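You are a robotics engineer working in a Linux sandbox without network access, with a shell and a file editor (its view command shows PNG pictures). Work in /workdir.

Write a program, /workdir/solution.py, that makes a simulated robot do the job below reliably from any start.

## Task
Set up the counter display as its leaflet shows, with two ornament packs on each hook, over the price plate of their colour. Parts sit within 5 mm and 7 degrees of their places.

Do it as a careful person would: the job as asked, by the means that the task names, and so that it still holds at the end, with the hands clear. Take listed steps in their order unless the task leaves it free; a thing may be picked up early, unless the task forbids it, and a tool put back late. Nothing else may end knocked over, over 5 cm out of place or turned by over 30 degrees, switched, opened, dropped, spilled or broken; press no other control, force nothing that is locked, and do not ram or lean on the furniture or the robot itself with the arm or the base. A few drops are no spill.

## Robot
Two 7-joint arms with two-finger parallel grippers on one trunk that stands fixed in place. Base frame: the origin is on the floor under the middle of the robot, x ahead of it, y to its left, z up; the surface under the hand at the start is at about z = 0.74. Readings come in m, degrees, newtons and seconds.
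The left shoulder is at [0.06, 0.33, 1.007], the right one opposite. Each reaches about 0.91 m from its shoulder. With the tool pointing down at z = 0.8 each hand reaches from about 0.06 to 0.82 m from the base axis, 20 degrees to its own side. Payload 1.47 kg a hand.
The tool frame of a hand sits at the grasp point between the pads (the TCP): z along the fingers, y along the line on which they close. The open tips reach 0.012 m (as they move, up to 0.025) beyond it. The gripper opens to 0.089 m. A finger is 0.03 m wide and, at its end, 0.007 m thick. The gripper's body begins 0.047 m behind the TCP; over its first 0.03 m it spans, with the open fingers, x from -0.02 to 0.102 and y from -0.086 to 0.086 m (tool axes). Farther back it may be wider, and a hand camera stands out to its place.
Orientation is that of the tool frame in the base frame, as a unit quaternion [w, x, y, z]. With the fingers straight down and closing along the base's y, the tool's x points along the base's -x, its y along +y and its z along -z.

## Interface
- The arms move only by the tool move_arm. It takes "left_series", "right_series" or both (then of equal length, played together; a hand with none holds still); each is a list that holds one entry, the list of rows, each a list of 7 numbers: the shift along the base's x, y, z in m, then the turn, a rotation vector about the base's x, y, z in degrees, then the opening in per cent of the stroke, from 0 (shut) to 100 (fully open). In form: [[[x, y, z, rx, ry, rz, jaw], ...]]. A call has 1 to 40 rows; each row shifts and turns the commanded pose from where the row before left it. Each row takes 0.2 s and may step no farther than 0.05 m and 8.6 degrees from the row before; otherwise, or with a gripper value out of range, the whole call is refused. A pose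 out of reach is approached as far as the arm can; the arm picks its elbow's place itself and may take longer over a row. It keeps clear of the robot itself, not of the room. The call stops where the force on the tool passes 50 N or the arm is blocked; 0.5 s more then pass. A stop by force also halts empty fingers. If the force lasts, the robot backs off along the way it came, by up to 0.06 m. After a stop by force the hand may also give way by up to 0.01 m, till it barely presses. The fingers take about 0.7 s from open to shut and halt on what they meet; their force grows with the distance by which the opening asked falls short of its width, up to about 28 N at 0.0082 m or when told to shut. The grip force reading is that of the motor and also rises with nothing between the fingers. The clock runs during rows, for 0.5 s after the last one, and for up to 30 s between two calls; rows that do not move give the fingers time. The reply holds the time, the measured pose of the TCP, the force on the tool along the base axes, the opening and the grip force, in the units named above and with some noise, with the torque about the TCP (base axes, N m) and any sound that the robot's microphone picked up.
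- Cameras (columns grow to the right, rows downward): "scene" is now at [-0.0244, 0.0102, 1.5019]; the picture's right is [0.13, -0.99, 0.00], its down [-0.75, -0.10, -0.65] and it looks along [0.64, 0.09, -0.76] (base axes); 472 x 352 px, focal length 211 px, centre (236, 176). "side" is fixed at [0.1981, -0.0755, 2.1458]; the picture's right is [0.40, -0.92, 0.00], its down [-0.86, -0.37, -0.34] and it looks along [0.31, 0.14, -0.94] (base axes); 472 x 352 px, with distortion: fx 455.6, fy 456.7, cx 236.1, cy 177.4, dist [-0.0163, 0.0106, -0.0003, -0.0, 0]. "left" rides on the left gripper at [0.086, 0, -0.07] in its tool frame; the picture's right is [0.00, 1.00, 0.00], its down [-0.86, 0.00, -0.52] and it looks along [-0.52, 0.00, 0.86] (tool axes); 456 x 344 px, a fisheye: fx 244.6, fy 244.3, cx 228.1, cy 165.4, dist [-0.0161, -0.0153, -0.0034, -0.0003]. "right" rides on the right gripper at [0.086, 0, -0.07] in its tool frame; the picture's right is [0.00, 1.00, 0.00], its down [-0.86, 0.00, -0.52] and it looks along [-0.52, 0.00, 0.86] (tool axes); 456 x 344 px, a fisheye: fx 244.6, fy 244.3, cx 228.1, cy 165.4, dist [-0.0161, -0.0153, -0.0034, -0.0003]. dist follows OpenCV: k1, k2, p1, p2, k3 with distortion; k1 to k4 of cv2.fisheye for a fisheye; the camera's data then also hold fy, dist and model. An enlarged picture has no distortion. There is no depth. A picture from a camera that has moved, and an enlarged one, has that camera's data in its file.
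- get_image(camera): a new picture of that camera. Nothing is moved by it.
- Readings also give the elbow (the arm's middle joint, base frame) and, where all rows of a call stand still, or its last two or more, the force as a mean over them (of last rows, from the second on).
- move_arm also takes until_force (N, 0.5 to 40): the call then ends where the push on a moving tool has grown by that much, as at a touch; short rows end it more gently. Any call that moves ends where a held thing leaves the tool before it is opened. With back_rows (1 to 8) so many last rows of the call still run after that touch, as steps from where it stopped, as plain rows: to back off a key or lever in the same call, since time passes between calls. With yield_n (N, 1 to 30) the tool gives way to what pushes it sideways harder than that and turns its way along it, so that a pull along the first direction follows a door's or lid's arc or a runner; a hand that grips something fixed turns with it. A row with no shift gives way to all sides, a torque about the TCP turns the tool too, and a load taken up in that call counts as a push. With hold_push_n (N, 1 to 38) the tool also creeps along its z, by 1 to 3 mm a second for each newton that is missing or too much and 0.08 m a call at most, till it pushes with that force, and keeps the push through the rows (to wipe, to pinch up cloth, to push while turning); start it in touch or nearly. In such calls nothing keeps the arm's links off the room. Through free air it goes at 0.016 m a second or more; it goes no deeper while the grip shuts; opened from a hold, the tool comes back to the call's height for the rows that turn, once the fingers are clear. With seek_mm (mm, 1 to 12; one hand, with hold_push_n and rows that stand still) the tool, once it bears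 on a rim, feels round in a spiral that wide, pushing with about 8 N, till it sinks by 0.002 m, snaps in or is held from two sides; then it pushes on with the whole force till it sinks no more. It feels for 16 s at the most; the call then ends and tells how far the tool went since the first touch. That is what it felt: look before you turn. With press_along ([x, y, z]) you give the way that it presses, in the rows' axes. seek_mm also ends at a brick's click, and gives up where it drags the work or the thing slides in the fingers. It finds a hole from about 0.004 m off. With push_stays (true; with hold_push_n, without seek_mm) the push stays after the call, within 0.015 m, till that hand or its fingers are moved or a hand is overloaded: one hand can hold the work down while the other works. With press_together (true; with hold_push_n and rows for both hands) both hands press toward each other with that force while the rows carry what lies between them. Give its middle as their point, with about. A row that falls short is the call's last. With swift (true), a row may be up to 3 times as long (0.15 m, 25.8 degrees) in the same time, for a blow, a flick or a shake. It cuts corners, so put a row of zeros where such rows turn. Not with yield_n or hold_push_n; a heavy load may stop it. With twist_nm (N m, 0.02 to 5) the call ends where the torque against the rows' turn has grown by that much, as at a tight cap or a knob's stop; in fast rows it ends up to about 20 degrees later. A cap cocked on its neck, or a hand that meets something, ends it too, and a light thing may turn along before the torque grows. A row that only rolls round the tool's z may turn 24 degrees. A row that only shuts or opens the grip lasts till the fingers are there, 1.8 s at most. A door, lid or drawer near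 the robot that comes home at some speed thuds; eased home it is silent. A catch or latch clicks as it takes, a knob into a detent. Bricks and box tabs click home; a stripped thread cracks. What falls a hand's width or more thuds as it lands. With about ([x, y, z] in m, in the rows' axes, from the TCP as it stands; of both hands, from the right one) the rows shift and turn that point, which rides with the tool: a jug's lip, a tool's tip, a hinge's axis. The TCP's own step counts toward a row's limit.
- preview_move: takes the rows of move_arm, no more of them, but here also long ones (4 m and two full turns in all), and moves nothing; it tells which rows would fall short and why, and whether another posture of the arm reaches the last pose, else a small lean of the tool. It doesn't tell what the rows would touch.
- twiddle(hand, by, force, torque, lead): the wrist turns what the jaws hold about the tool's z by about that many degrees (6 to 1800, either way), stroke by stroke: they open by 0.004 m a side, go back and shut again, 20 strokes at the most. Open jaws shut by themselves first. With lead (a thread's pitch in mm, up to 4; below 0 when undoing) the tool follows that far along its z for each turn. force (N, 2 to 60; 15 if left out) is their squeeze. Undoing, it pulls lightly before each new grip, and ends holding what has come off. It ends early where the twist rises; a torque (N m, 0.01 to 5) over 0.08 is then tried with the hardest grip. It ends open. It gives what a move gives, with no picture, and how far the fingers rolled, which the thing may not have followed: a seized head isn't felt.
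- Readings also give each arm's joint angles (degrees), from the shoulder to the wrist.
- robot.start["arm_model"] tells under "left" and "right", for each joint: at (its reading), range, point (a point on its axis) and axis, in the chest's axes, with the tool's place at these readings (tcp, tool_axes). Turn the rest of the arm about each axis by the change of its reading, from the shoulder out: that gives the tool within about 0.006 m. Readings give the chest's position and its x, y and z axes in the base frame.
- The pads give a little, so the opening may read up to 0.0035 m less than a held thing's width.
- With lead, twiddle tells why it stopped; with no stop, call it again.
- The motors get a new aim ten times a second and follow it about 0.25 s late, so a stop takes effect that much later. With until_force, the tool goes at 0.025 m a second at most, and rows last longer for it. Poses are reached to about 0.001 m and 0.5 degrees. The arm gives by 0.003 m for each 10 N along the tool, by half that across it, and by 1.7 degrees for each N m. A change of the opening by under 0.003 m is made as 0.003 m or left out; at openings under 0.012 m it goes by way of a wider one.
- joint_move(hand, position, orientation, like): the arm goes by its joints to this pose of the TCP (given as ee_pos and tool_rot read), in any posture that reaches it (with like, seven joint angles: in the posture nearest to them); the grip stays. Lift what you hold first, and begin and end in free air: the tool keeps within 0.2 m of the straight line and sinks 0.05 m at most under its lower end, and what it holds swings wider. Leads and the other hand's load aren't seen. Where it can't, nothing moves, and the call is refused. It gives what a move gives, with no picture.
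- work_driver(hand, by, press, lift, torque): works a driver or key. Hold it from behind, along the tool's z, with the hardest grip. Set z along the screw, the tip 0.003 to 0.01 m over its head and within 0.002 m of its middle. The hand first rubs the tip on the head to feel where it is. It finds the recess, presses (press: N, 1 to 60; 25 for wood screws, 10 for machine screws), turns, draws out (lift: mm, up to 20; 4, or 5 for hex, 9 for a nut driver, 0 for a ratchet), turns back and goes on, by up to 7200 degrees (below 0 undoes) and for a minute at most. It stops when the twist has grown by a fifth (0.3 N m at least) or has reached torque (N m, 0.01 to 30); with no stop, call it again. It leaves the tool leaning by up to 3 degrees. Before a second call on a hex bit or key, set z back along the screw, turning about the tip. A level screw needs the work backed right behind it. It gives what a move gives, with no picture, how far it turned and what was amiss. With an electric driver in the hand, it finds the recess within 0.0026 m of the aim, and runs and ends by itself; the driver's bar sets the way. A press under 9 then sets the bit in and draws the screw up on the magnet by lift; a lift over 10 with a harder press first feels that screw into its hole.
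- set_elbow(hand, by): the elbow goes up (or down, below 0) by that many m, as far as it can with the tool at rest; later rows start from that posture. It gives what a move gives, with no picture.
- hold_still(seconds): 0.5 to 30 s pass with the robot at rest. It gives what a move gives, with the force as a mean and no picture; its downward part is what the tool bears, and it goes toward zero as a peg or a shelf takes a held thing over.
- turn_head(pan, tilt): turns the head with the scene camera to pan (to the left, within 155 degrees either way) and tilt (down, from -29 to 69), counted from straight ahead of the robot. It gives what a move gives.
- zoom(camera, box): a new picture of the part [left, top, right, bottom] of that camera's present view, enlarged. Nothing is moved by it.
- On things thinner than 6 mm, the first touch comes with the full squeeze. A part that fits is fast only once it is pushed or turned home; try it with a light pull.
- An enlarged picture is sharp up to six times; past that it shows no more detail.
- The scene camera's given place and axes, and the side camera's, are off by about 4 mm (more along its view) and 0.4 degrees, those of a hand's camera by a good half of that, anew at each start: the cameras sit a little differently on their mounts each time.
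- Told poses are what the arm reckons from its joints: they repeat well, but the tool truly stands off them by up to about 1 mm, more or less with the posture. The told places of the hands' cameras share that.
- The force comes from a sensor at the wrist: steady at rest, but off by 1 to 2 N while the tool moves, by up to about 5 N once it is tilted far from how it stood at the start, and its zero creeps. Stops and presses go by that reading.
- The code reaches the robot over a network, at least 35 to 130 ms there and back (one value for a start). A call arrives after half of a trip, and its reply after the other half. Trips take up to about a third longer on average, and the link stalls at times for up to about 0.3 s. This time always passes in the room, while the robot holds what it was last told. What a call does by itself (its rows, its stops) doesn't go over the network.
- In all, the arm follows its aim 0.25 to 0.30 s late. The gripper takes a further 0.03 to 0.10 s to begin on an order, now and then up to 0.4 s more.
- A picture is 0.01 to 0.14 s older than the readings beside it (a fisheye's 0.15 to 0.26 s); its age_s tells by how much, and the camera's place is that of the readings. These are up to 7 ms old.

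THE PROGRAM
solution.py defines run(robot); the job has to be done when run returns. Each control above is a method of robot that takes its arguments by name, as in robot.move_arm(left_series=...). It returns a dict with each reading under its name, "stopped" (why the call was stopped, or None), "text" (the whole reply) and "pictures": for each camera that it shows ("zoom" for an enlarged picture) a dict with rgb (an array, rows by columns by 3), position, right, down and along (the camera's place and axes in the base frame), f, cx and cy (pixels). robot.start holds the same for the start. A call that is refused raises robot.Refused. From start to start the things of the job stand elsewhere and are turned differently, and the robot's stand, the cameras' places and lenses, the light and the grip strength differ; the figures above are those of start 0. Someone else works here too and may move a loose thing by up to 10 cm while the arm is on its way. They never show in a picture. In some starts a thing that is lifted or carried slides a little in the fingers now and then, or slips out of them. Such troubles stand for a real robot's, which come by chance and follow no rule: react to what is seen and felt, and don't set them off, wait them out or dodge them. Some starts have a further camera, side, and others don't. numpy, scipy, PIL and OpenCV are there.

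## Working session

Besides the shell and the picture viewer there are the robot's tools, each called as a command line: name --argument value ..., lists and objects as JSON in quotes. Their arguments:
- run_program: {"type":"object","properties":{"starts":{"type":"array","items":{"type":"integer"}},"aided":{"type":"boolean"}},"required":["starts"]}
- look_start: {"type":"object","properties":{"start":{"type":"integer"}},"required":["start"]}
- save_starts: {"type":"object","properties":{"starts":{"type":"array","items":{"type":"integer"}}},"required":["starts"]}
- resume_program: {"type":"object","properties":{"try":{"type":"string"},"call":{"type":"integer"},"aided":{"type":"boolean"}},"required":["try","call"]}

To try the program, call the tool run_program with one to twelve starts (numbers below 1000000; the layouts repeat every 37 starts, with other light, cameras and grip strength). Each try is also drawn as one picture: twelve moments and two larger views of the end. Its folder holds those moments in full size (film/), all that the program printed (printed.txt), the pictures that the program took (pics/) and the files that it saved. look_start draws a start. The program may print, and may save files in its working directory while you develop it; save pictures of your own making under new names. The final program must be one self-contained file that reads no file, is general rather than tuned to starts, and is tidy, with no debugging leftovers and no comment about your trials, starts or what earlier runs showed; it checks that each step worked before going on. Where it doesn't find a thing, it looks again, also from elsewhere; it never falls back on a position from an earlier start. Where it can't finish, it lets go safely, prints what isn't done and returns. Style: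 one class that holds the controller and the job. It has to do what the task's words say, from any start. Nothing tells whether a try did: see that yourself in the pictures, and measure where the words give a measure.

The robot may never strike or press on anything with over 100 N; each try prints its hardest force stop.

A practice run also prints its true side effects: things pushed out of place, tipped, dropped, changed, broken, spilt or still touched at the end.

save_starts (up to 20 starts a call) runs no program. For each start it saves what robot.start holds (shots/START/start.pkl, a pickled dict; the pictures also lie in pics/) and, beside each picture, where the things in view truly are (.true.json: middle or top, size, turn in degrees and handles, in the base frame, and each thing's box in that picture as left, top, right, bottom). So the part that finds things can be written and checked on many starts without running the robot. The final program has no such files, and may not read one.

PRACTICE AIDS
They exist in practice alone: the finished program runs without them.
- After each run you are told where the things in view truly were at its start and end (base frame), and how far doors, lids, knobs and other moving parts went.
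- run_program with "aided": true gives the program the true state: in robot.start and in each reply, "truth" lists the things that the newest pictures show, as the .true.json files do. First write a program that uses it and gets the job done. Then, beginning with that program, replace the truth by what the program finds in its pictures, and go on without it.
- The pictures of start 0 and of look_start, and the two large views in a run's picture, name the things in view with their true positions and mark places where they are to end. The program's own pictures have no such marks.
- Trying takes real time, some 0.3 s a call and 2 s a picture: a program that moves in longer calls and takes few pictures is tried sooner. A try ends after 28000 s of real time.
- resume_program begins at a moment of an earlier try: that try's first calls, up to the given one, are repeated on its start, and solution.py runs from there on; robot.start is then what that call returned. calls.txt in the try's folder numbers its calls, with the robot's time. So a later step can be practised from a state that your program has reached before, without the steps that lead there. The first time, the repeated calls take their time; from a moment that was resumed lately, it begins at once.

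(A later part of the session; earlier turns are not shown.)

View /workdir/start0/pics/000_scene.png

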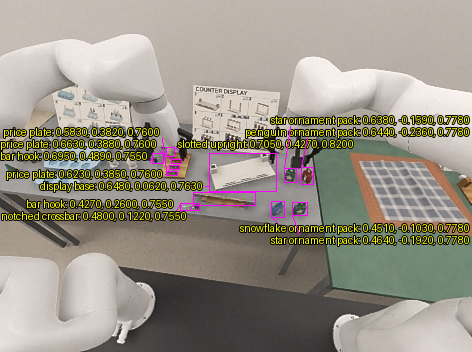

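```bash
cd /workdir; cat show.py mont.py summ.py; python3 show.py runs/005_start0 v/a.png 5 0.7 0,3,6,9,12,15,17,19,21,23,26,28,31,33,37,41,45,46,47,48 ; ls runs/003_start0 runs/003_start0/pics | head -60; python3 - <<'E'
import pickle,sys
sys.path.insert(0,'dev')
d,o,m,j=pickle.load(open('dev/f3.pkl','rb'))
for k in d: print(k,{a:round(float(b),2) for a,b in d[k].items()})
for k in o: print(k,o[k]['pose'].round(2),list(o[k]['views']))
print(m)
E
```

```text
import sys,pickle,cv2
from mont import mont
sh=pickle.load(open(sys.argv[1]+'/shots.pkl','rb'))
out,cols,sc=sys.argv[2],int(sys.argv[3]),float(sys.argv[4])
idx=[]
for a in sys.argv[5:]:
    if '-' in a: x,y=a.split('-'); idx+=range(int(x),int(y)+1)
    else: idx.append(int(a))
ims=[]
for i in idx:
    im=sh[i]['rgb'][:,:,::-1].copy(); cv2.putText(im,str(i),(3,14),0,0.5,(0,0,255),1); ims.append(im)
mont(ims,out,cols,sc)
import sys,cv2,numpy as np
def mont(files,out,cols=3,scale=1):
    ims=[cv2.imread(f) if isinstance(f,str) else f for f in files]
    ims=[cv2.resize(i,None,fx=scale,fy=scale,interpolation=cv2.INTER_CUBIC) for i in ims]
    h=max(i.shape[0] for i in ims); w=max(i.shape[1] for i in ims)
    rows=(len(ims)+cols-1)//cols
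    M=np.zeros((rows*h,cols*w,3),np.uint8)
    for k,i in enumerate(ims):
        M[k//cols*h:k//cols*h+i.shape[0],k%cols*w:k%cols*w+i.shape[1]]=i
    cv2.imwrite(out,M)
if __name__=='__main__':
    mont(sys.argv[4:],sys.argv[1],int(sys.argv[2]),float(sys.argv[3]))
import json,glob,pickle
for s in range(37):
    t=json.load(open(f'shots/{s}/pics/000_scene.true.json'))['things']
    st=pickle.load(open(f'shots/{s}/start.pkl','rb'))
    print('==',s, list(st['pictures']), st['left_ee_pos'], st['right_ee_pos'], st['head pan, tilt'], st['chest position'])
    for x in sorted(t,key=lambda x:x['name']):
        if s<4 or x['name'] in('display base','notched crossbar','slotted upright'):
            print('   ',x['name'],x['centre'],x['size'],x['yaw'],x['tilt'],x['foot_top_z'],{k:v for k,v in x.items() if k not in('name','centre','size','yaw','tilt','foot_top_z','box')})
runs/003_start0:
calls.txt
film
film.png
pics
printed.txt
solution.py

runs/003_start0/pics:
000_left.json
000_left.png
000_right.json
000_right.png
000_scene.json
000_scene.png
000_side.json
000_side.png
002_scene.json
002_scene.png
003_zoom.json
003_zoom.png
004_zoom.json
004_zoom.png
005_zoom.json
005_zoom.png
006_zoom.json
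006_zoom.png
007_zoom.json
007_zoom.png
008_zoom.json
008_zoom.png
009_zoom.json
009_zoom.png
010_zoom.json
010_zoom.png
011_zoom.json
011_zoom.png
012_zoom.json
012_zoom.png
base {'L': 290.0, 'W': 130.0, 't': 9.6, 'sx': 128.32, 'sy': 40.34, 'so': 29.01, 'si': 20.44, 'sh': 43.82, 'rl': 220.79, 'rw': 11.85, 'ry': -54.67, 'rh': 16.68, 'sl': 47.34, 'sw': 4.84, 'p': 75.36}
up {'w': 19.86, 'H': 150.0, 'sd': 19.44, 'sw': 6.34, 'wall': 5.03}
bar {'L': 265.0, 't': 5.88, 'H': 22.0, 'nd': 4.08, 'p': 75.2, 'nw': 19.02}
hook {'w': 15.8, 'D': 12.35, 'H': 29.93, 'h': 16.63, 'g': 6.67, 'z0': 1.46, 'y1': 66.0, 'z1': 1.53, 'y2': 74.0, 'z2': 7.46, 'r': 1.56}
plate {'L': 46.0, 't': 4.0, 'H': 30.0}
pack {'L': 44.0, 'W': 17.92, 'h': 49.69, 'tw': 32.14, 'tt': 1.68, 'H': 76.08, 'hz': 64.01, 'hr': 6.59}
rack {'L': 120.09, 'W': 164.7, 'y': -57.56, 't': 13.3, 'sx': 34.95, 'so': 33.94, 'si': 23.2, 'sh': 24.78}
rest {'L': 179.58, 'W': 39.83, 't': 3.87, 'bl': 19.6, 'g': 8.66, 'h': 11.05}
base [647.24  62.19 741.1    0.     0.   -64.32] [0, 1, 2, 3, 4, 5, 6, 7, 8, 9, 10, 11, 12, 13, 14, 25, 26, 27, 29]
u1 [703.71 427.12 745.     0.     0.   -85.8 ] [33, 34, 35, 36, 37, 38, 39, 40, 41, 42, 43, 44]
u2 [709.39 357.52 745.     0.     0.    94.51] [33, 34, 35, 36, 37, 38, 39, 40, 41, 42, 43, 44]
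bar [479.29 122.75 744.     0.     0.   -92.16] [17, 18, 25, 26, 27, 28, 29, 30, 31, 32]
hook [ 427.    225.93  740.      0.      0.   -179.78] [15, 16, 17, 18, 19, 20, 21, 22, 23, 24, 28, 32]
p1 [581.67 381.62 745.     0.     0.   -84.82] [33, 34, 35, 36, 37, 38, 39, 40, 41, 42, 43, 44]
p2 [621.26 384.95 745.     0.     0.   -84.63] [33, 34, 35, 36, 37, 38, 39, 40, 41, 42, 43, 44]
p3 [662.78 388.62 745.     0.     0.   -86.99] [33, 34, 35, 36, 37, 38, 39, 40, 41, 42, 43, 44]
pack [ 464.09 -192.64  740.      0.      0.    -76.69] [45, 46, 47, 48]
rack [706.41 392.21 740.     0.     0.   -85.43] [33, 34, 35, 36, 37, 38, 39, 40, 41, 42, 43, 44]
rest [479.09 122.24 740.     0.     0.   -92.17] [25, 26, 27, 28, 29, 30, 31, 32]
{'left': array([-1.9517338 ,  0.82704511, -2.2862596 , -0.19819107, -0.18116721,
        0.07581684]), 'right': array([-0.177172  ,  1.50706001, -0.58298512, -0.04825312, -0.05958474,
       -0.06693946]), 'scene': array([0., 0., 0., 0., 0., 0.])}Traceback (most recent call last):
  File "/workdir/show.py", line 8, in <module>
    else: idx.append(int(a))
                     ~~~^^^
ValueError: invalid literal for int() with base 10: '0,3,6,9,12,15,17,19,21,23,26,28,31,33,37,41,45,46,47,48'
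```

```bash
cd /workdir; python3 show.py runs/005_start0 v/a.png 5 0.8 0 3 6 9 12 15 17 19 21 23 26 28 31 33 37 41 45 46 47 48; python3 mont.py v/b.png 4 1 runs/003_start0/pics/002_scene.png runs/003_start0/pics/0{03,04,05,06,07,08,09,10,11,12}_zoom.png; cat runs/003_start0/solution.py | tail -40; cat runs/003_start0/calls.txt
```

```text
import numpy as np, cv2
def proj(p, X):
    d=np.array(X)-p['position']
    z=d@p['along']
    return p['cx']+p['f']*(d@p['right'])/z, p['cy']+p['f']*(d@p['down'])/z
def run(robot):
    s=robot.start
    rows=lambda d,n,j:[[list(np.array(d)/n)+[0,0,0,j] for _ in range(n)]]
    r=robot.move_arm(left_series=rows([-0.1,0.35,0.0],10,100), right_series=rows([-0.15,-0.45,0.0],10,100))
    print(r['text']); print(list(r['pictures']))
    r=robot.get_image(camera='scene'); p=r['pictures']['scene']
    r=robot.zoom(camera='scene',box=[185,80,285,155])
    print(r['text'], {k:(v if k!='rgb' else v.shape) for k,v in r['pictures']['zoom'].items()})
    r=robot.zoom(camera='scene',box=[190,85,240,122])
    r=robot.zoom(camera='scene',box=[235,85,285,122])
    r=robot.zoom(camera='scene',box=[190,118,240,155])
    r=robot.zoom(camera='scene',box=[235,118,285,155])
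    r=robot.zoom(camera='scene',box=[200,140,280,200])
    r=robot.zoom(camera='scene',box=[140,125,200,180])
    r=robot.zoom(camera='scene',box=[175,170,265,230])
    r=robot.zoom(camera='scene',box=[260,160,330,220])
    r=robot.zoom(camera='side',box=[200,35,340,165])
1 3.4 s move_arm
2 3.5 s get_image
3 3.6 s zoom
4 3.7 s zoom
5 3.8 s zoom
6 3.8 s zoom
7 3.9 s zoom
8 4.0 s zoom
9 4.1 s zoom
10 4.2 s zoom
11 4.2 s zoom
12 4.3 s zoom
```

View /workdir/v/a.png

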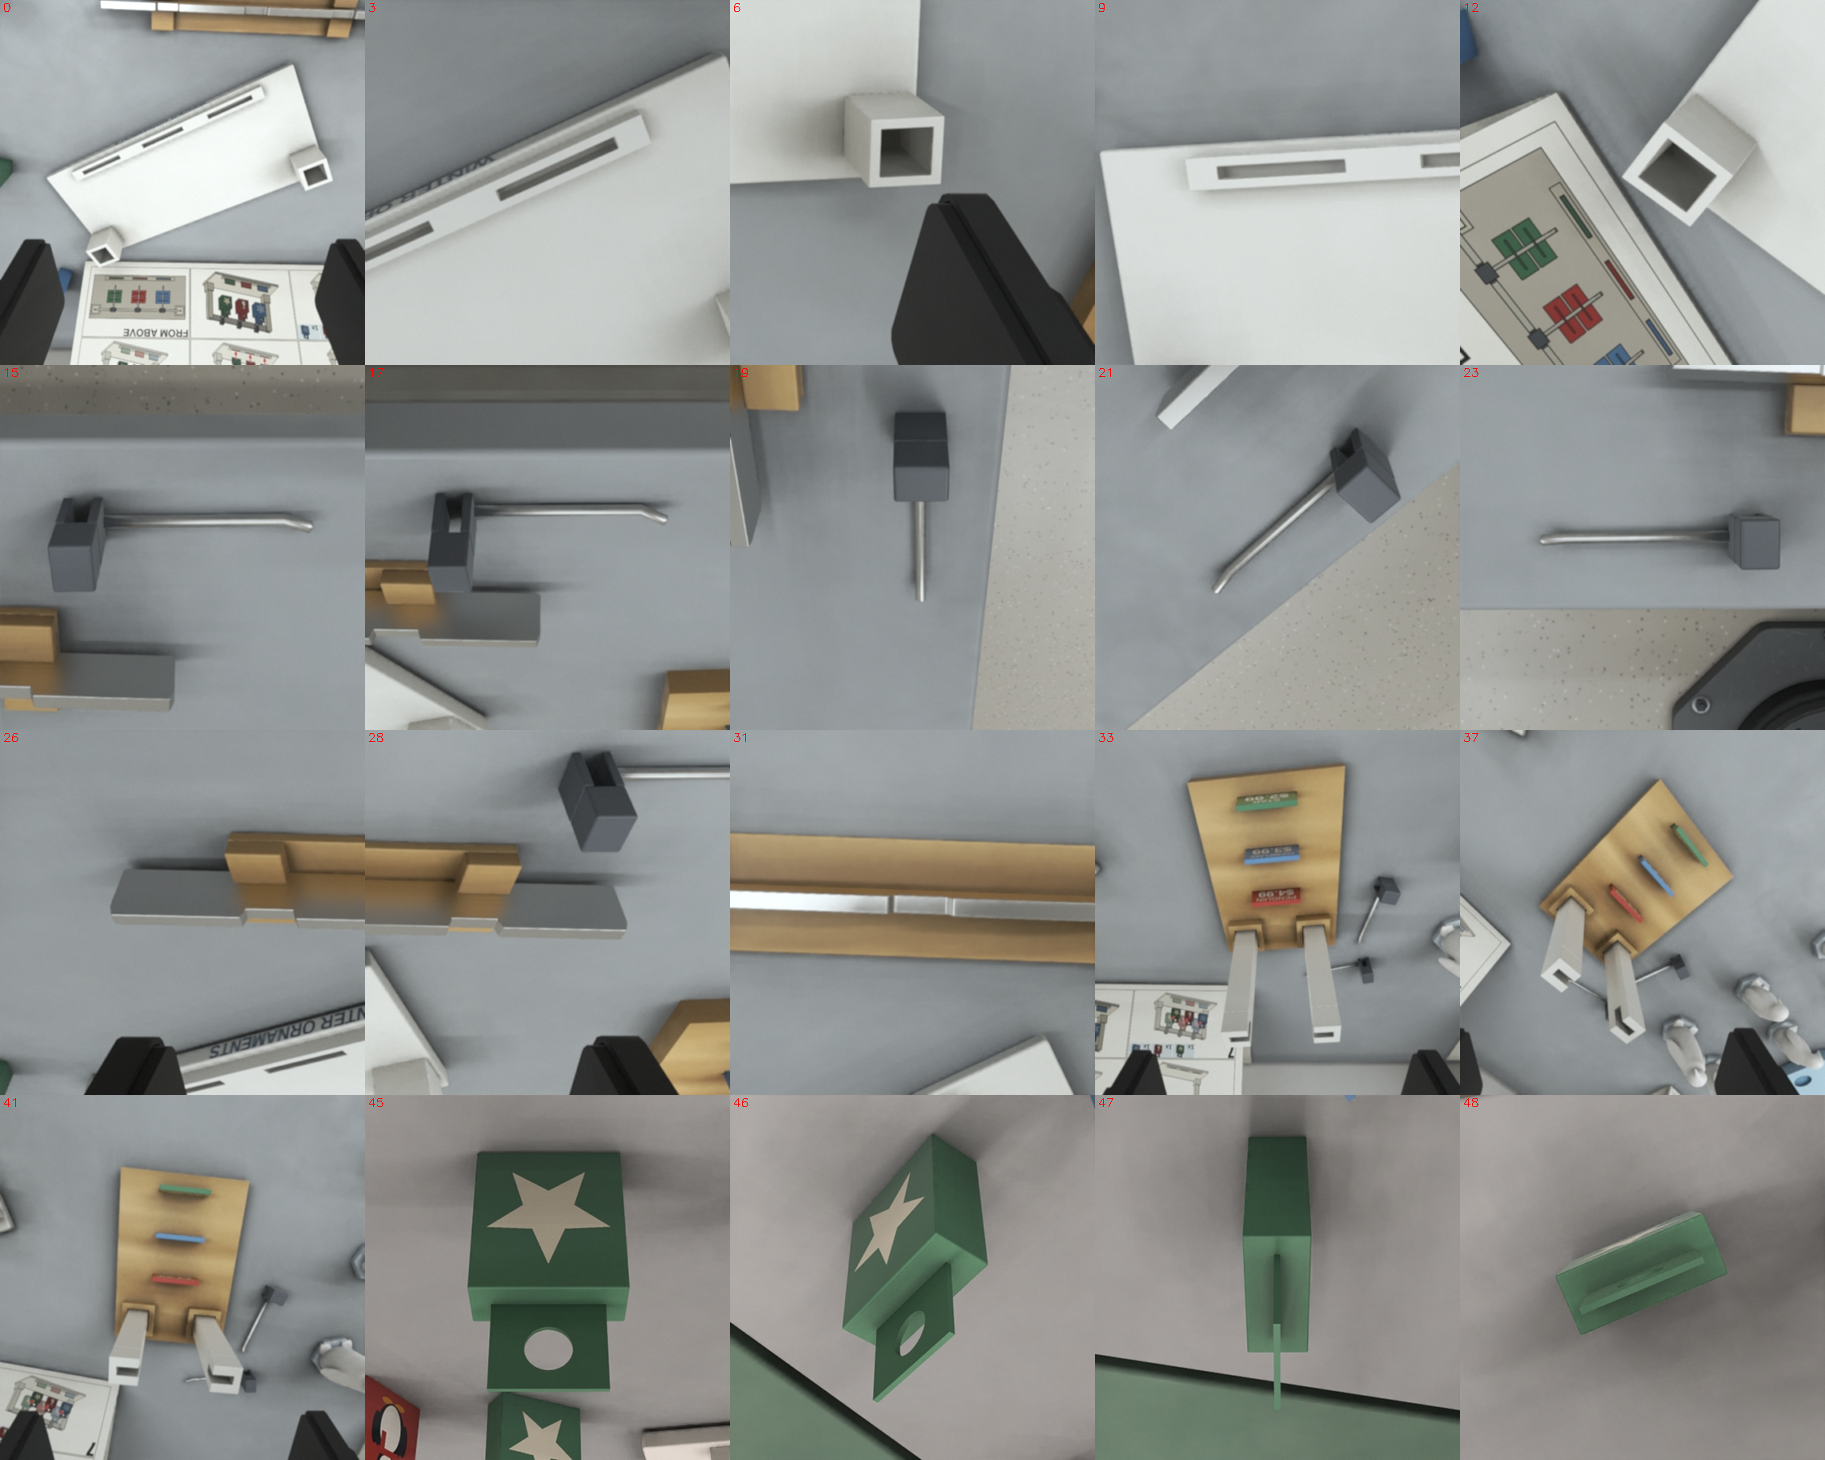

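View /workdir/v/b.png

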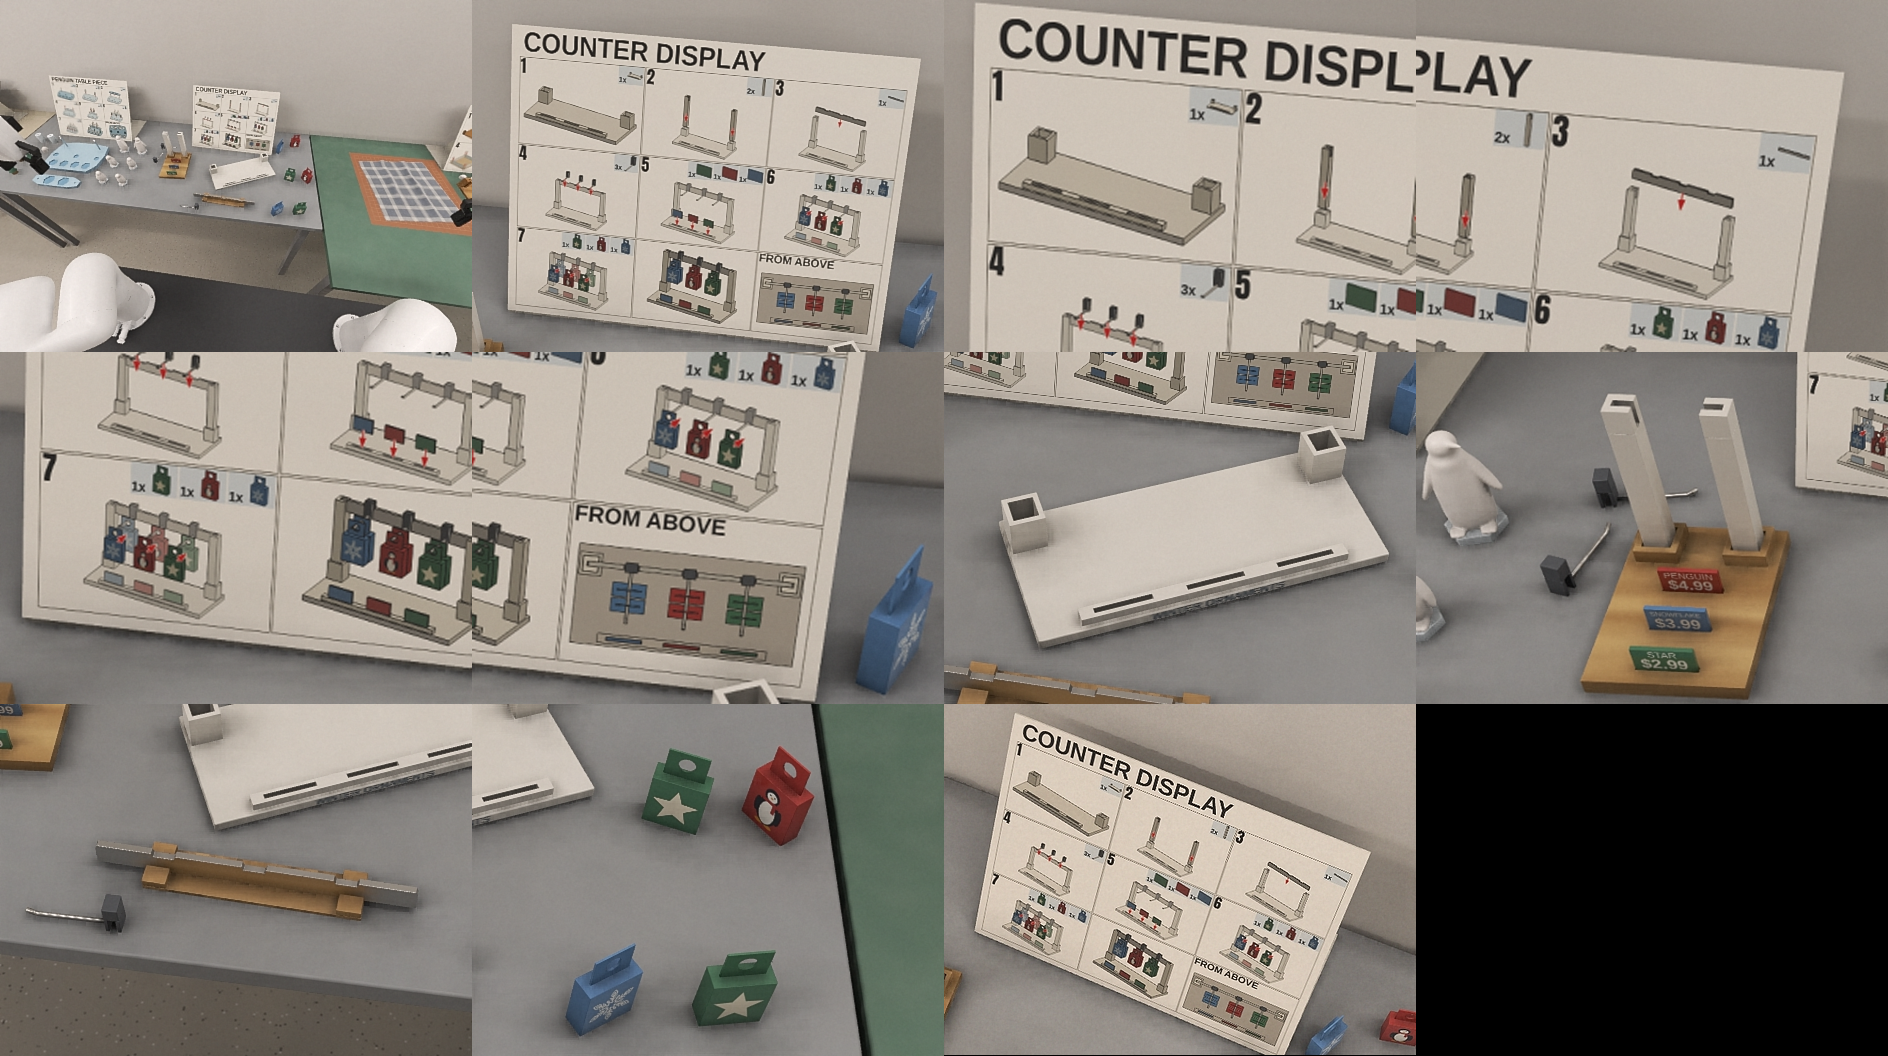

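```bash
cd /workdir; python3 - <<'E'
import pickle,json,numpy as np
from scipy.spatial.transform import Rotation as Rot
np.set_printoptions(suppress=True,precision=4,linewidth=150)
for s in (0,7):
  st=pickle.load(open(f'shots/{s}/start.pkl','rb'))
  for h in('left','right'):
    m=st['arm_model'][h]; R=np.eye(3);p=np.zeros(3);A=[];P=[]
    for a,c,d in zip(m['axis'],m['point'],-np.radians(m['at'])):
        a=np.array(a)/np.linalg.norm(a);c=np.array(c);A.append(R@a);P.append(R@c+p)
        E=Rot.from_rotvec(a*d).as_matrix(); p=p+R@(c-E@c); R=R@E
    if s==0 and h=='left': print(np.c_[A,P]); print(m['range'])
    print(R@m['tcp']+p, (R@np.array(m['tool_axes']).T).round(3).tolist())
print({k:v for k,v in st['pictures']['left'].items() if k!='rgb'})
print({k:v for k,v in st['pictures']['scene'].items() if k!='rgb'})
sh=pickle.load(open('runs/005_start0/shots.pkl','rb'))
print({k:(v.tolist() if hasattr(v,'tolist') else v) for k,v in sh[7].items() if k not in('rgb',)})
K={}
for s in range(37):
    st=pickle.load(open(f'shots/{s}/start.pkl','rb'))
    T=json.load(open(f'shots/{s}/pics/000_scene.true.json'))['things']
    for t in T: K.setdefault(t['name'].split()[-1],[]).append(t['centre'])
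    b=[t for t in T if t['name']=='display base'][0]; c=[t for t in T if 'crossbar' in t['name']][0]; u=[t for t in T if 'upright' in t['name']][0]
    print(s,b['centre'][:2],b['yaw'],'bar',c['centre'],c['yaw'],'up',u['centre'][:2],u['yaw'],st['head pan, tilt'],st['left_ee_pos'],st['right_ee_pos'])
for k,v in K.items(): print(k,np.min(v,0),np.max(v,0))
E
```

```text
[[ 0.      0.     -1.      0.06    0.33    0.    ]
 [ 0.      1.      0.      0.06    0.33    0.    ]
 [-0.0001  0.     -1.      0.06    0.33    0.2929]
 [ 0.      1.     -0.      0.1125  0.33    0.293 ]
 [-0.0001 -0.     -1.      0.035   0.33    0.6355]
 [ 0.      1.      0.      0.035   0.33    0.6355]
 [-0.0001 -0.     -1.     -0.041   0.33    0.7325]]
[[-175.0, 175.0], [-116.0, 118.0], [-175.0, 175.0], [-3.0, 181.0], [-175.0, 175.0], [-95.0, 178.0], [-175.0, 175.0]]
[-0.041   0.33    0.8823] [[-1.0, 0.0, 0.0], [-0.0, -1.0, 0.0], [0.0, 0.0, 1.0]]
[-0.041  -0.33    0.8824] [[-1.0, 0.0, -0.0], [-0.0, -1.0, -0.0], [-0.0, -0.0, 1.0]]
[-0.041   0.33    0.8822] [[-1.0, -0.0, 0.0], [0.0, -1.0, 0.0], [0.0, 0.0, 1.0]]
[-0.0409 -0.3299  0.8823] [[-1.0, -0.0, 0.0], [0.0, -1.0, 0.0], [0.0, 0.0, 1.0]]
{'position': array([0.3609, 0.1217, 1.0624]), 'right': array([-0.0033,  1.    , -0.001 ]), 'down': array([0.8559, 0.0034, 0.5171]), 'along': array([ 0.5171,  0.0008, -0.8559]), 'f': 244.6, 'cx': 228.1, 'cy': 165.4, 'fy': 244.3, 'dist': array([-0.0161, -0.0153, -0.0034, -0.0003]), 'model': 'fisheye', 'age_s': 0.198}
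{'position': array([-0.0275,  0.0003,  1.4964]), 'right': array([ 0.0048, -1.    ,  0.    ]), 'down': array([-0.8039, -0.0039, -0.5947]), 'along': array([ 0.5947,  0.0029, -0.8039]), 'f': 179.3, 'cx': 236.0, 'cy': 176.0, 'age_s': 0.04}
{'position': [0.5704, 0.0375, 1.084], 'right': [-0.3822, 0.924, -0.0083], 'down': [0.8966, 0.3729, 0.2388], 'along': [0.2237, 0.0838, -0.971], 'f': 976.0, 'cx': 633.1, 'cy': 34.0, 'age_s': 0.217, 'cam': 'left', 'tag': 'base', 'state': {'stopped': None, 'time_s': 7.8, 'left_ee_pos': [0.627, 0.0596, 0.9924], 'left_tool_rot': [-0.147, -0.192, 0.97, -0.033], 'left_contact_force': [0.1, 0.2, -0.4], 'left_ft_torque': [-0.03, 0.04, 0.0], 'left_opening': 0.0888, 'left_gripper_force': 0.0, 'left_joint angles': [26.1, 59.0, -27.7, 23.7, 35.6, 112.6, -139.1], 'left_elbow': [0.3179, 0.231, 1.118], 'left hand out of reach, approached as far as the arm can': 'row 5 (row 5: the arm is stretched; short by 0.015 m and 5.0 degrees)', 'right_ee_pos': [0.3505, -0.4501, 1.0504], 'right_tool_rot': [0.0, 0.0, 1.0, 0.001], 'right_contact_force': [0.0, 0.1, 0.0], 'right_ft_torque': [-0.02, 0.0, 0.01], 'right_opening': 0.0888, 'right_gripper_force': 0.1, 'right_joint angles': [32.1, -44.7, -37.8, 131.2, -25.5, 87.1, -175.4], 'right_elbow': [-0.072, -0.451, 1.2449], "left joints allow a turn about the tool's z of": [40.0, -310.0], 'chest position': [0.0001, -0.0001, 1.007], 'chest axes': [[1.0, 0.0, 0.0001], [0.0, 1.0, 0.0], [-0.0001, 0.0, 1.0]], 'head pan, tilt': [7.5, 49.5], 'truth': [{'name': 'display base', 'centre': [0.648, 0.062, 0.763], 'size': [0.29, 0.13, 0.046], 'yaw': -64.0, 'tilt': 0, 'foot_top_z': [0.74, 0.786]}, {'name': 'slotted upright', 'centre': [0.705, 0.427, 0.82], 'size': [0.02, 0.02, 0.15], 'yaw': -85.0, 'tilt': 0, 'foot_top_z': [0.745, 0.895]},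 {'name': 'slotted upright', 'centre': [0.71, 0.357, 0.82], 'size': [0.02, 0.02, 0.15], 'yaw': 95.0, 'tilt': 0, 'foot_top_z': [0.745, 0.895]}, {'name': 'notched crossbar', 'centre': [0.48, 0.122, 0.755], 'size': [0.265, 0.006, 0.022], 'yaw': -92.0, 'tilt': 0, 'foot_top_z': [0.744, 0.766]}, {'name': 'bar hook', 'centre': [0.695, 0.489, 0.755], 'size': [0.016, 0.081, 0.031], 'yaw': 80.0, 'tilt': 0, 'foot_top_z': [0.739, 0.77]}, {'name': 'snowflake ornament pack', 'centre': [0.827, -0.113, 0.778], 'size': [0.044, 0.018, 0.076], 'yaw': 155.0, 'tilt': 0, 'foot_top_z': [0.74, 0.816]}, {'name': 'snowflake ornament pack', 'centre': [0.451, -0.103, 0.778], 'size': [0.044, 0.018, 0.076], 'yaw': 127.0, 'tilt': 0, 'foot_top_z': [0.74, 0.816]}, {'name': 'price plate', 'centre': [0.623, 0.385, 0.76], 'size': [0.046, 0.004, 0.03], 'yaw': -85.0, 'tilt': 0, 'foot_top_z': [0.745, 0.775]}, {'name': 'bar hook', 'centre': [0.427, 0.26, 0.755], 'size': [0.016, 0.081, 0.031], 'yaw': -179.0, 'tilt': 0, 'foot_top_z': [0.739, 0.77]}, {'name': 'penguin ornament pack', 'centre': [0.879, -0.194, 0.778], 'size': [0.044, 0.018, 0.076], 'yaw': -78.0, 'tilt': 0, 'foot_top_z': [0.74, 0.816]}, {'name': 'penguin ornament pack', 'centre': [0.644, -0.236, 0.778], 'size': [0.044, 0.018, 0.076], 'yaw': -140.0, 'tilt': 0, 'foot_top_z': [0.74, 0.816]}, {'name': 'price plate', 'centre': [0.663, 0.388, 0.76], 'size': [0.046, 0.004, 0.03], 'yaw': -85.0, 'tilt': 0, 'foot_top_z': [0.745, 0.775]}, {'name': 'bar hook', 'centre': [0.772, 0.462, 0.755], 'size': [0.016, 0.081, 0.031], 'yaw': 14.0, 'tilt': 0, 'foot_top_z': [0.739, 0.77]}, {'name': 'star ornament pack', 'centre': [0.464, -0.192, 0.778], 'size': [0.044, 0.018, 0.076], 'yaw': -77.0, 'tilt': 0, 'foot_top_z': [0.74, 0.816]}, {'name': 'star ornament pack', 'centre':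 [0.638, -0.159, 0.778], 'size': [0.044, 0.018, 0.076], 'yaw': 75.0, 'tilt': 0, 'foot_top_z': [0.74, 0.816]}, {'name': 'price plate', 'centre': [0.583, 0.382, 0.76], 'size': [0.046, 0.004, 0.03], 'yaw': -85.0, 'tilt': 0, 'foot_top_z': [0.745, 0.775]}]}}
0 [0.648, 0.062] -64.0 bar [0.48, 0.122, 0.755] -92.0 up [0.705, 0.427] -85.0 [7.5, 49.5] [0.3857, 0.2554, 1.0898] [0.4534, -0.0952, 1.0453]
1 [0.704, 0.069] -93.0 bar [0.535, 0.115, 0.755] -91.0 up [0.78, 0.365] -107.0 [16.1, 50.6] [0.3943, 0.2419, 1.07] [0.4392, -0.1476, 0.9881]
2 [0.51, -0.063] -92.0 bar [0.389, -0.146, 0.755] -92.0 up [0.648, 0.198] -93.0 [0.8, 54.2] [0.4378, 0.1484, 0.9933] [0.4409, -0.3068, 0.9985]
3 [0.676, 0.023] -88.0 bar [0.528, 0.038, 0.755] -80.0 up [0.724, 0.307] -80.0 [4.8, 47.1] [0.4298, 0.1714, 1.0429] [0.379, -0.0997, 1.0803]
4 [0.59, -0.073] -90.0 bar [0.414, -0.042, 0.755] -84.0 up [0.689, 0.195] -89.0 [-8.5, 51.7] [0.396, 0.548, 1.0593] [0.4117, -0.2116, 1.0891]
5 [0.685, -0.009] -112.0 bar [0.505, 0.063, 0.755] -93.0 up [0.787, 0.28] -113.0 [9.8, 46.4] [0.3974, 0.2368, 1.0892] [0.4499, -0.1077, 0.9827]
6 [0.66, 0.022] -86.0 bar [0.487, -0.093, 0.755] -108.0 up [0.706, 0.294] -92.0 [-5.9, 42.0] [0.4747, 0.2454, 0.9871] [0.4187, -0.1977, 1.0783]
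7 [0.511, -0.086] -89.0 bar [0.383, -0.094, 0.755] -85.0 up [0.589, 0.216] -84.0 [0.3, 53.5] [0.4464, 0.1223, 0.9925] [0.426, -0.1809, 1.0219]
8 [0.669, 0.062] -100.0 bar [0.513, 0.104, 0.755] -105.0 up [0.745, 0.34] -89.0 [2.0, 40.8] [0.3661, 0.2827, 1.0889] [0.4394, -0.1452, 0.9918]
9 [0.626, 0.126] -93.0 bar [0.484, 0.096, 0.755] -102.0 up [0.73, 0.393] -94.0 [7.2, 49.1] [0.4451, 0.4213, 1.0574] [0.4565, -0.0775, 1.0052]
10 [0.437, -0.092] -90.0 bar [0.23, -0.031, 0.751] 91.0 up [0.531, 0.166] -98.0 [-8.9, 57.2] [0.3873, 0.0563, 1.0799] [0.4085, -0.2167, 1.0723]
11 [0.701, 0.003] -76.0 bar [0.547, -0.055, 0.755] -86.0 up [0.794, 0.271] -92.0 [2.5, 45.2] [0.4655, 0.2609, 0.989] [0.4723, -0.2191, 0.9815]
12 [0.672, -0.023] -79.0 bar [0.434, -0.05, 0.751] -93.0 up [0.694, 0.32] -89.0 [0.6, 52.1] [0.4398, 0.245, 1.0687] [0.4113, -0.2121, 1.0893]
13 [0.535, -0.09] -90.0 bar [0.374, -0.131, 0.755] -87.0 up [0.663, 0.245] -85.0 [-5.2, 53.5] [0.4517, 0.0985, 1.0388] [0.5079, -0.3081, 0.9892]
14 [0.646, 0.097] -87.0 bar [0.677, 0.286, 0.751] 178.0 up [0.785, 0.408] -89.0 [9.6, 49.2] [0.4373, 0.3141, 1.0519] [0.488, -0.1161, 1.0026]
15 [0.643, -0.031] -82.0 bar [0.462, -0.03, 0.755] -86.0 up [0.681, 0.233] -92.0 [3.7, 50.4] [0.4259, 0.181, 1.0025] [0.4256, -0.1798, 1.0106]
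16 [0.642, 0.012] -105.0 bar [0.438, -0.026, 0.751] -90.0 up [0.732, 0.333] -84.0 [5.6, 48.6] [0.4184, 0.1971, 1.034] [0.4157, -0.2025, 1.064]
17 [0.621, 0.055] -101.0 bar [0.485, 0.075, 0.755] -94.0 up [0.69, 0.346] -86.0 [8.7, 44.0] [0.4354, 0.2415, 1.0027] [0.441, -0.1376, 1.0483]
18 [0.637, 0.024] -90.0 bar [0.477, -0.017, 0.755] -92.0 up [0.636, 0.321] -91.0 [-2.2, 52.0] [0.4463, 0.1233, 1.0604] [0.4107, -0.2144, 1.0477]
19 [0.651, -0.012] 87.0 bar [0.528, -0.057, 0.755] -87.0 up [0.718, 0.265] -110.0 [0.2, 50.0] [0.4504, 0.1078, 1.0225] [0.4265, -0.1802, 1.026]
20 [0.675, -0.02] -83.0 bar [0.465, -0.039, 0.755] -89.0 up [0.696, 0.275] -103.0 [-1.3, 50.5] [0.4487, 0.6699, 0.9938] [0.4322, -0.1653, 1.0566]
21 [0.635, 0.026] 93.0 bar [0.666, -0.206, 0.751] -179.0 up [0.731, 0.29] -90.0 [1.1, 49.2] [0.4231, 0.1889, 1.0785] [0.4281, -0.1756, 1.0646]
22 [0.685, 0.022] -90.0 bar [0.516, -0.012, 0.755] -84.0 up [0.711, 0.29] -84.0 [0.9, 47.9] [0.431, 0.1689, 1.0433] [0.4269, -0.1789, 1.073]
23 [0.658, 0.065] -101.0 bar [0.534, -0.08, 0.751] -89.0 up [0.732, 0.356] -89.0 [8.1, 55.9] [0.3449, 0.6122, 1.0301] [0.5661, -0.2663, 0.9942]
24 [0.725, -0.018] -89.0 bar [0.568, -0.021, 0.755] -83.0 up [0.734, 0.269] -92.0 [0.7, 48.5] [0.4255, 0.1812, 1.0565] [0.5105, -0.2308, 0.9801]
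25 [0.632, 0.029] -109.0 bar [0.441, -0.027, 0.755] -90.0 up [0.722, 0.332] -89.0 [-1.3, 50.7] [0.4287, 0.1747, 1.078] [0.4413, -0.1369, 1.063]
26 [0.529, -0.096] -89.0 bar [0.397, -0.085, 0.755] -94.0 up [0.636, 0.202] -82.0 [-9.1, 54.4] [0.4572, 0.0726, 1.0138] [0.4128, -0.2101, 1.0425]
27 [0.602, -0.06] -96.0 bar [0.479, -0.003, 0.755] -92.0 up [0.722, 0.235] -82.0 [-3.4, 50.4] [0.3663, 0.1393, 1.0894] [0.4538, -0.2152, 1.0112]
28 [0.608, -0.069] -85.0 bar [0.455, -0.14, 0.755] -94.0 up [0.629, 0.224] -89.0 [-1.3, 52.3] [0.4647, 0.183, 0.9894] [0.4045, -0.2248, 1.0373]
29 [0.654, 0.005] -86.0 bar [0.506, 0.036, 0.755] -82.0 up [0.724, 0.294] -89.0 [3.2, 49.7] [0.4382, 0.1496, 1.0489] [0.4128, -0.2107, 1.0891]
30 [0.575, -0.06] -95.0 bar [0.387, -0.088, 0.755] -82.0 up [0.558, 0.238] -97.0 [-12.1, 57.1] [0.4471, 0.1177, 1.0199] [0.4075, -0.2182, 1.0681]
31 [0.635, 0.01] -90.0 bar [0.578, -0.268, 0.751] -21.0 up [0.696, 0.3] -77.0 [0.8, 49.6] [0.4248, 0.1834, 1.0338] [0.4246, -0.1842, 1.0539]
32 [0.618, -0.005] -86.0 bar [0.455, -0.057, 0.755] -85.0 up [0.698, 0.293] -77.0 [6.1, 49.7] [0.3682, 0.1347, 1.0764] [0.4193, -0.1977, 1.0605]
33 [0.648, 0.104] -93.0 bar [0.456, 0.044, 0.755] -90.0 up [0.74, 0.368] -96.0 [6.7, 48.8] [0.3792, 0.2662, 1.0697] [0.3848, -0.0737, 1.0729]
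34 [0.655, -0.037] -71.0 bar [0.475, -0.041, 0.755] -73.0 up [0.723, 0.286] -101.0 [-4.1, 50.5] [0.4434, 0.1324, 1.0264] [0.4105, -0.2134, 1.0269]
35 [0.689, -0.019] -96.0 bar [0.55, -0.049, 0.755] -84.0 up [0.769, 0.258] -89.0 [4.3, 42.2] [0.4639, 0.1709, 1.0277] [0.3422, -0.6151, 1.0211]
36 [0.656, 0.086] -93.0 bar [0.523, 0.097, 0.755] -106.0 up [0.701, 0.354] -92.0 [12.9, 47.9] [0.5638, 0.3262, 1.0036] [0.3847, -0.0766, 1.0717]
base [ 0.437 -0.096  0.763] [0.725 0.126 0.763]
upright [0.522 0.097 0.82 ] [0.794 0.427 0.82 ]
crossbar [ 0.23  -0.268  0.751] [0.677 0.286 0.755]
hook [ 0.271 -0.063  0.755] [0.88  0.53  0.755]
pack [ 0.32  -0.461  0.778] [0.881 0.177 0.778]
plate [0.403 0.137 0.76 ] [0.748 0.388 0.76 ]
```

```bash
mkdir -p /workdir/dev/old; cd /workdir/dev; cat > kin.py <<'E'
import numpy as np, cv2, pickle
from scipy.spatial.transform import Rotation
def turn(axis, degrees):
    a = np.radians(degrees); i, j = {'x': (1, 2), 'y': (2, 0), 'z': (0, 1)}[axis]
    T = np.zeros(np.shape(a) + (4, 4)) + np.eye(4)
    T[..., i, i] = T[..., j, j] = np.cos(a); T[..., j, i] = np.sin(a); T[..., i, j] = -np.sin(a)
    return T
def shift(x=0., y=0., z=0.):
    T = np.zeros(np.broadcast(x, y, z).shape + (4, 4)) + np.eye(4)
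    T[..., 0, 3], T[..., 1, 3], T[..., 2, 3] = x, y, z
    return T
def unit(v): return v / (np.linalg.norm(v, axis=-1, keepdims=True) + 1e-12)
def dot(a, b): return (a * b).sum(-1)
UPPER, FORE, HAND = np.array([52.5, 0, 293.]), np.array([-77.5, 0, 342.5]), np.array([-76., 0, 246.8])
LOW = np.array([-175, -116, -175, -3, -175, -95, -175.]); HIGH = np.array([175, 118, 175, 181, 175, 178, 175.])
SH = {'left': np.array([60, 330, 1007.]), 'right': np.array([60, -330, 1007.])}
def fk(h, q):
    q = np.moveaxis(np.asarray(q, float), -1, 0)
    e = shift(*SH[h]) @ turn('z', -q[0]) @ turn('y', q[1]) @ turn('z', -q[2]) @ shift(*UPPER)
    w = e @ turn('y', q[3]) @ shift(*FORE)
    return w @ turn('z', -q[4]) @ turn('y', q[5]) @ shift(*HAND) @ turn('z', 180 - q[6]), e, w
def ik(h, T, q7=np.arange(-165, 166, 3.)):
    """T (n,4,4) -> q (n, m, 2, 7), swivel, valid"""
    R6 = (T[:, None] @ turn('z', q7 - 180))[..., :3, :3]
    d = T[:, None, :3, 3] - R6 @ HAND - SH[h]
    L = np.linalg.norm(d, axis=-1); n = d / L[..., None]; a6 = R6[..., 1]
    u, v = np.linalg.norm(UPPER), np.linalg.norm(FORE)
    au, av = np.arctan2(UPPER[0], UPPER[2]), np.arctan2(FORE[0], FORE[2])
    cb = (L * L - u * u - v * v) / (2 * u * v); bend = np.arccos(np.clip(cb, -1, 1)); q4 = bend + au - av
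    ae = au + np.arctan2(v * np.sin(bend), u + v * np.cos(bend))
    na = dot(n, a6); side = a6 - na[..., None] * n; s = np.linalg.norm(side, axis=-1) + 1e-9; side /= s[..., None]
    c = -na / np.tan(q4 - ae) / s
    ok = (abs(cb) < 1) & (abs(c) < 1); c = np.clip(c, -1, 1)
    out = []; sw = []
    for sg in (1, -1):
        k = c[..., None] * side + sg * np.sqrt(1 - c * c)[..., None] * np.cross(n, side)
        y = np.cross(n, k); ca, sa = np.cos(ae)[..., None], np.sin(ae)[..., None]
        z, x = ca * n - sa * k, sa * n + ca * k
        f = np.where(x[..., 2] > 0, -1, 1)
        x4 = np.cos(q4)[..., None] * x - np.sin(q4)[..., None] * z; z4 = np.cross(x4, y)
        out.append(np.degrees(np.stack([-np.arctan2(f * z[..., 1], f * z[..., 0]), f * np.arccos(np.clip(z[..., 2], -1, 1)), -np.arctan2(f * y[..., 2], -f * x[..., 2]), q4,
            -np.arctan2(-dot(x4, a6), dot(y, a6)), np.arctan2(-dot(z4, R6[..., 0]), dot(z4, R6[..., 2])), np.radians(q7) + 0 * q4], -1)))
        sw.append(np.degrees(np.arctan2(y[..., 2], -k[..., 2])))
    q = np.stack(out, 2); return q, np.stack(sw, 2), ok[..., None] & ((q > LOW) & (q < HIGH)).all(-1)
def best(h, T, sw0=0):
    q, sw, ok = ik(h, T[None]); c = np.where(ok & (abs(q[..., 4]) < 120), abs(sw - sw0), 1e9).ravel(); i = c.argmin()
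    return (q.reshape(-1, 7)[i], sw.ravel()[i]) if c[i] < 1e8 else (None, None)
def tool(p, yaw=0, tilt=0, roll=0): return shift(*p) @ turn('z', yaw) @ turn('y', 180 - tilt) @ turn('z', roll)
def swivel(h, q):
    T, e, w = fk(h, q); n = unit(w[:3, 3] - SH[h]); y = e[:3, 1]; return np.degrees(np.arctan2(y[2], -np.cross(y, n)[2]))
E
cat > t1.py <<'E'
class X:
    def __init__(s,r): s.r=r; s.l=r.start
    def pose(s,h):
        q=s.l[h+'_tool_rot']; T=np.eye(4); T[:3,:3]=Rotation.from_quat(q[1:]+q[:1]).as_matrix(); T[:3,3]=np.array(s.l[h+'_ee_pos'])*1000; return T
    def err(s,h,T):
        P=s.pose(h); return np.round(P[:3,3]-T[:3,3],2).tolist(),np.round(Rotation.from_matrix(P[:3,:3]@T[:3,:3].T).as_rotvec(degrees=True),2).tolist()
    def jm(s,h,q):
        T=fk(h,q)[0]; o=Rotation.from_matrix(T[:3,:3]).as_quat(); t=s.l['time_s']
        try: s.l=s.r.joint_move(hand=h,position=(T[:3,3]/1000).tolist(),orientation=[o[3],*o[:3]],like=[float(a) for a in q])
        except s.r.Refused as e: print('REFUSED',h,np.round(q),e); return
        print('jm',h,'dt %.1f'%(s.l['time_s']-t),np.round(q).tolist(),'dq',np.round(s.l[h+'_joint angles']-np.array(q),1).tolist(),s.err(h,T),s.l['stopped'],'sw %.0f'%swivel(h,s.l[h+'_joint angles']))
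    def mv(s,h,d,n,T,still=0,**k):
        t=s.l['time_s']; rows=[[float(a)/n/1000 for a in d[:3]]+[float(a)/n for a in d[3:]]+[100]]*n+[[0]*6+[100]]*still
        s.l=s.r.move_arm(**{h+'_series':[rows]},**k)
        T=T.copy(); T[:3,3]+=d[:3]; T[:3,:3]=Rotation.from_rotvec(d[3:],degrees=True).as_matrix()@T[:3,:3]
        print('  mv',d,'dt %.1f'%(s.l['time_s']-t),s.err(h,T),s.l['stopped'],s.l[h+'_joint angles'],'sw %.0f'%swivel(h,s.l[h+'_joint angles']),s.l[h+'_contact_force']); return T
def run(robot):
    x=X(robot)
    x.jm('left',best('left',tool([300,620,1080],120))[0]); print(x.l['text'])
    x.jm('right',best('right',tool([300,-620,1080],-120))[0])
    for h,p,yaw,tilt,roll,sw in(('left',[600,200,1050],-10,30,0,0),('left',[650,0,1050],0,45,0,30),('left',[450,300,1050],0,0,180,-30),('left',[450,300,1050],0,0,20,0),('left',[400,0,1000],90,20,0,0),('left',[300,620,1080],120,0,0,0),('right',[450,-100,1020],0,30,0,0),('right',[550,-330,1020],0,20,0,0),('right',[550,-330,1020],0,20,0,40)):
        T=tool(p,yaw,tilt,roll); q,s=best(h,T,sw); print('want sw',s)
        if q is None: continue
        x.jm(h,q)
        T=x.mv(h,[0,0,0,0,0,0],1,T)
        T=x.mv(h,[0,0,-60,0,0,0],3,T)
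        T=x.mv(h,[0,0,0,0,0,0],2,T)
        if p[0]>=600:
            for d in([.2,0,0,0,0,0],[0,.2,0,0,0,0],[0,-.5,0,0,0,0],[-1,0,0,0,0,0],[0,0,0,0,.3,0],[0,0,0,0,0,.5]): T=x.mv(h,d,1,T)
            T=x.mv(h,[0,0,-10,0,0,0],5,T,until_force=3)
            T=x.mv(h,[0,0,-10,0,0,0],10,T,until_force=1.5)
            T=x.mv(h,[0,0,-30,0,0,0],6,T,until_force=2)
        T=x.mv(h,[0,0,60,0,0,0],2,T)
E
cat kin.py t1.py > ../solution.py; python3 - <<'E'
from kin import *
rng=np.random.default_rng(0)
for i in range(5):
    q=np.array([rng.uniform(-60,60),rng.uniform(-30,60),rng.uniform(-50,50),rng.uniform(30,120),rng.uniform(-60,60),rng.uniform(-30,120),3*rng.integers(-50,50)])
    T=fk('left',q)[0]; Q,sw,ok=ik('left',T[None]); print(abs(Q[ok]-q).max(1).min(), abs(fk('left',Q[ok])[0]-T).max(), ok.sum())
print(fk('left',[59.5,-35.1,-32.8,122.2,-18.2,88.5,-147.8])[0].round(2), swivel('left',[59.5,-35.1,-32.8,122.2,-18.2,88.5,-147.8]))
E
```

```text
1.8015911962265818e-07 1.185077906029619e-06 18
2.298476893258794e-07 1.7716341744744568e-06 67
7.685640923682513e-08 1.1342092420818517e-06 67
5.777519618277438e-08 7.530660468546557e-07 46
5.1270554024540616e-08 5.546771717490628e-07 32
[[-1.00000e+00  0.00000e+00 -0.00000e+00  3.85810e+02]
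 [ 0.00000e+00  1.00000e+00  0.00000e+00  2.55150e+02]
 [ 0.00000e+00  0.00000e+00 -1.00000e+00  1.08961e+03]
 [ 0.00000e+00  0.00000e+00  0.00000e+00  1.00000e+00]] -29.887693356580858
```

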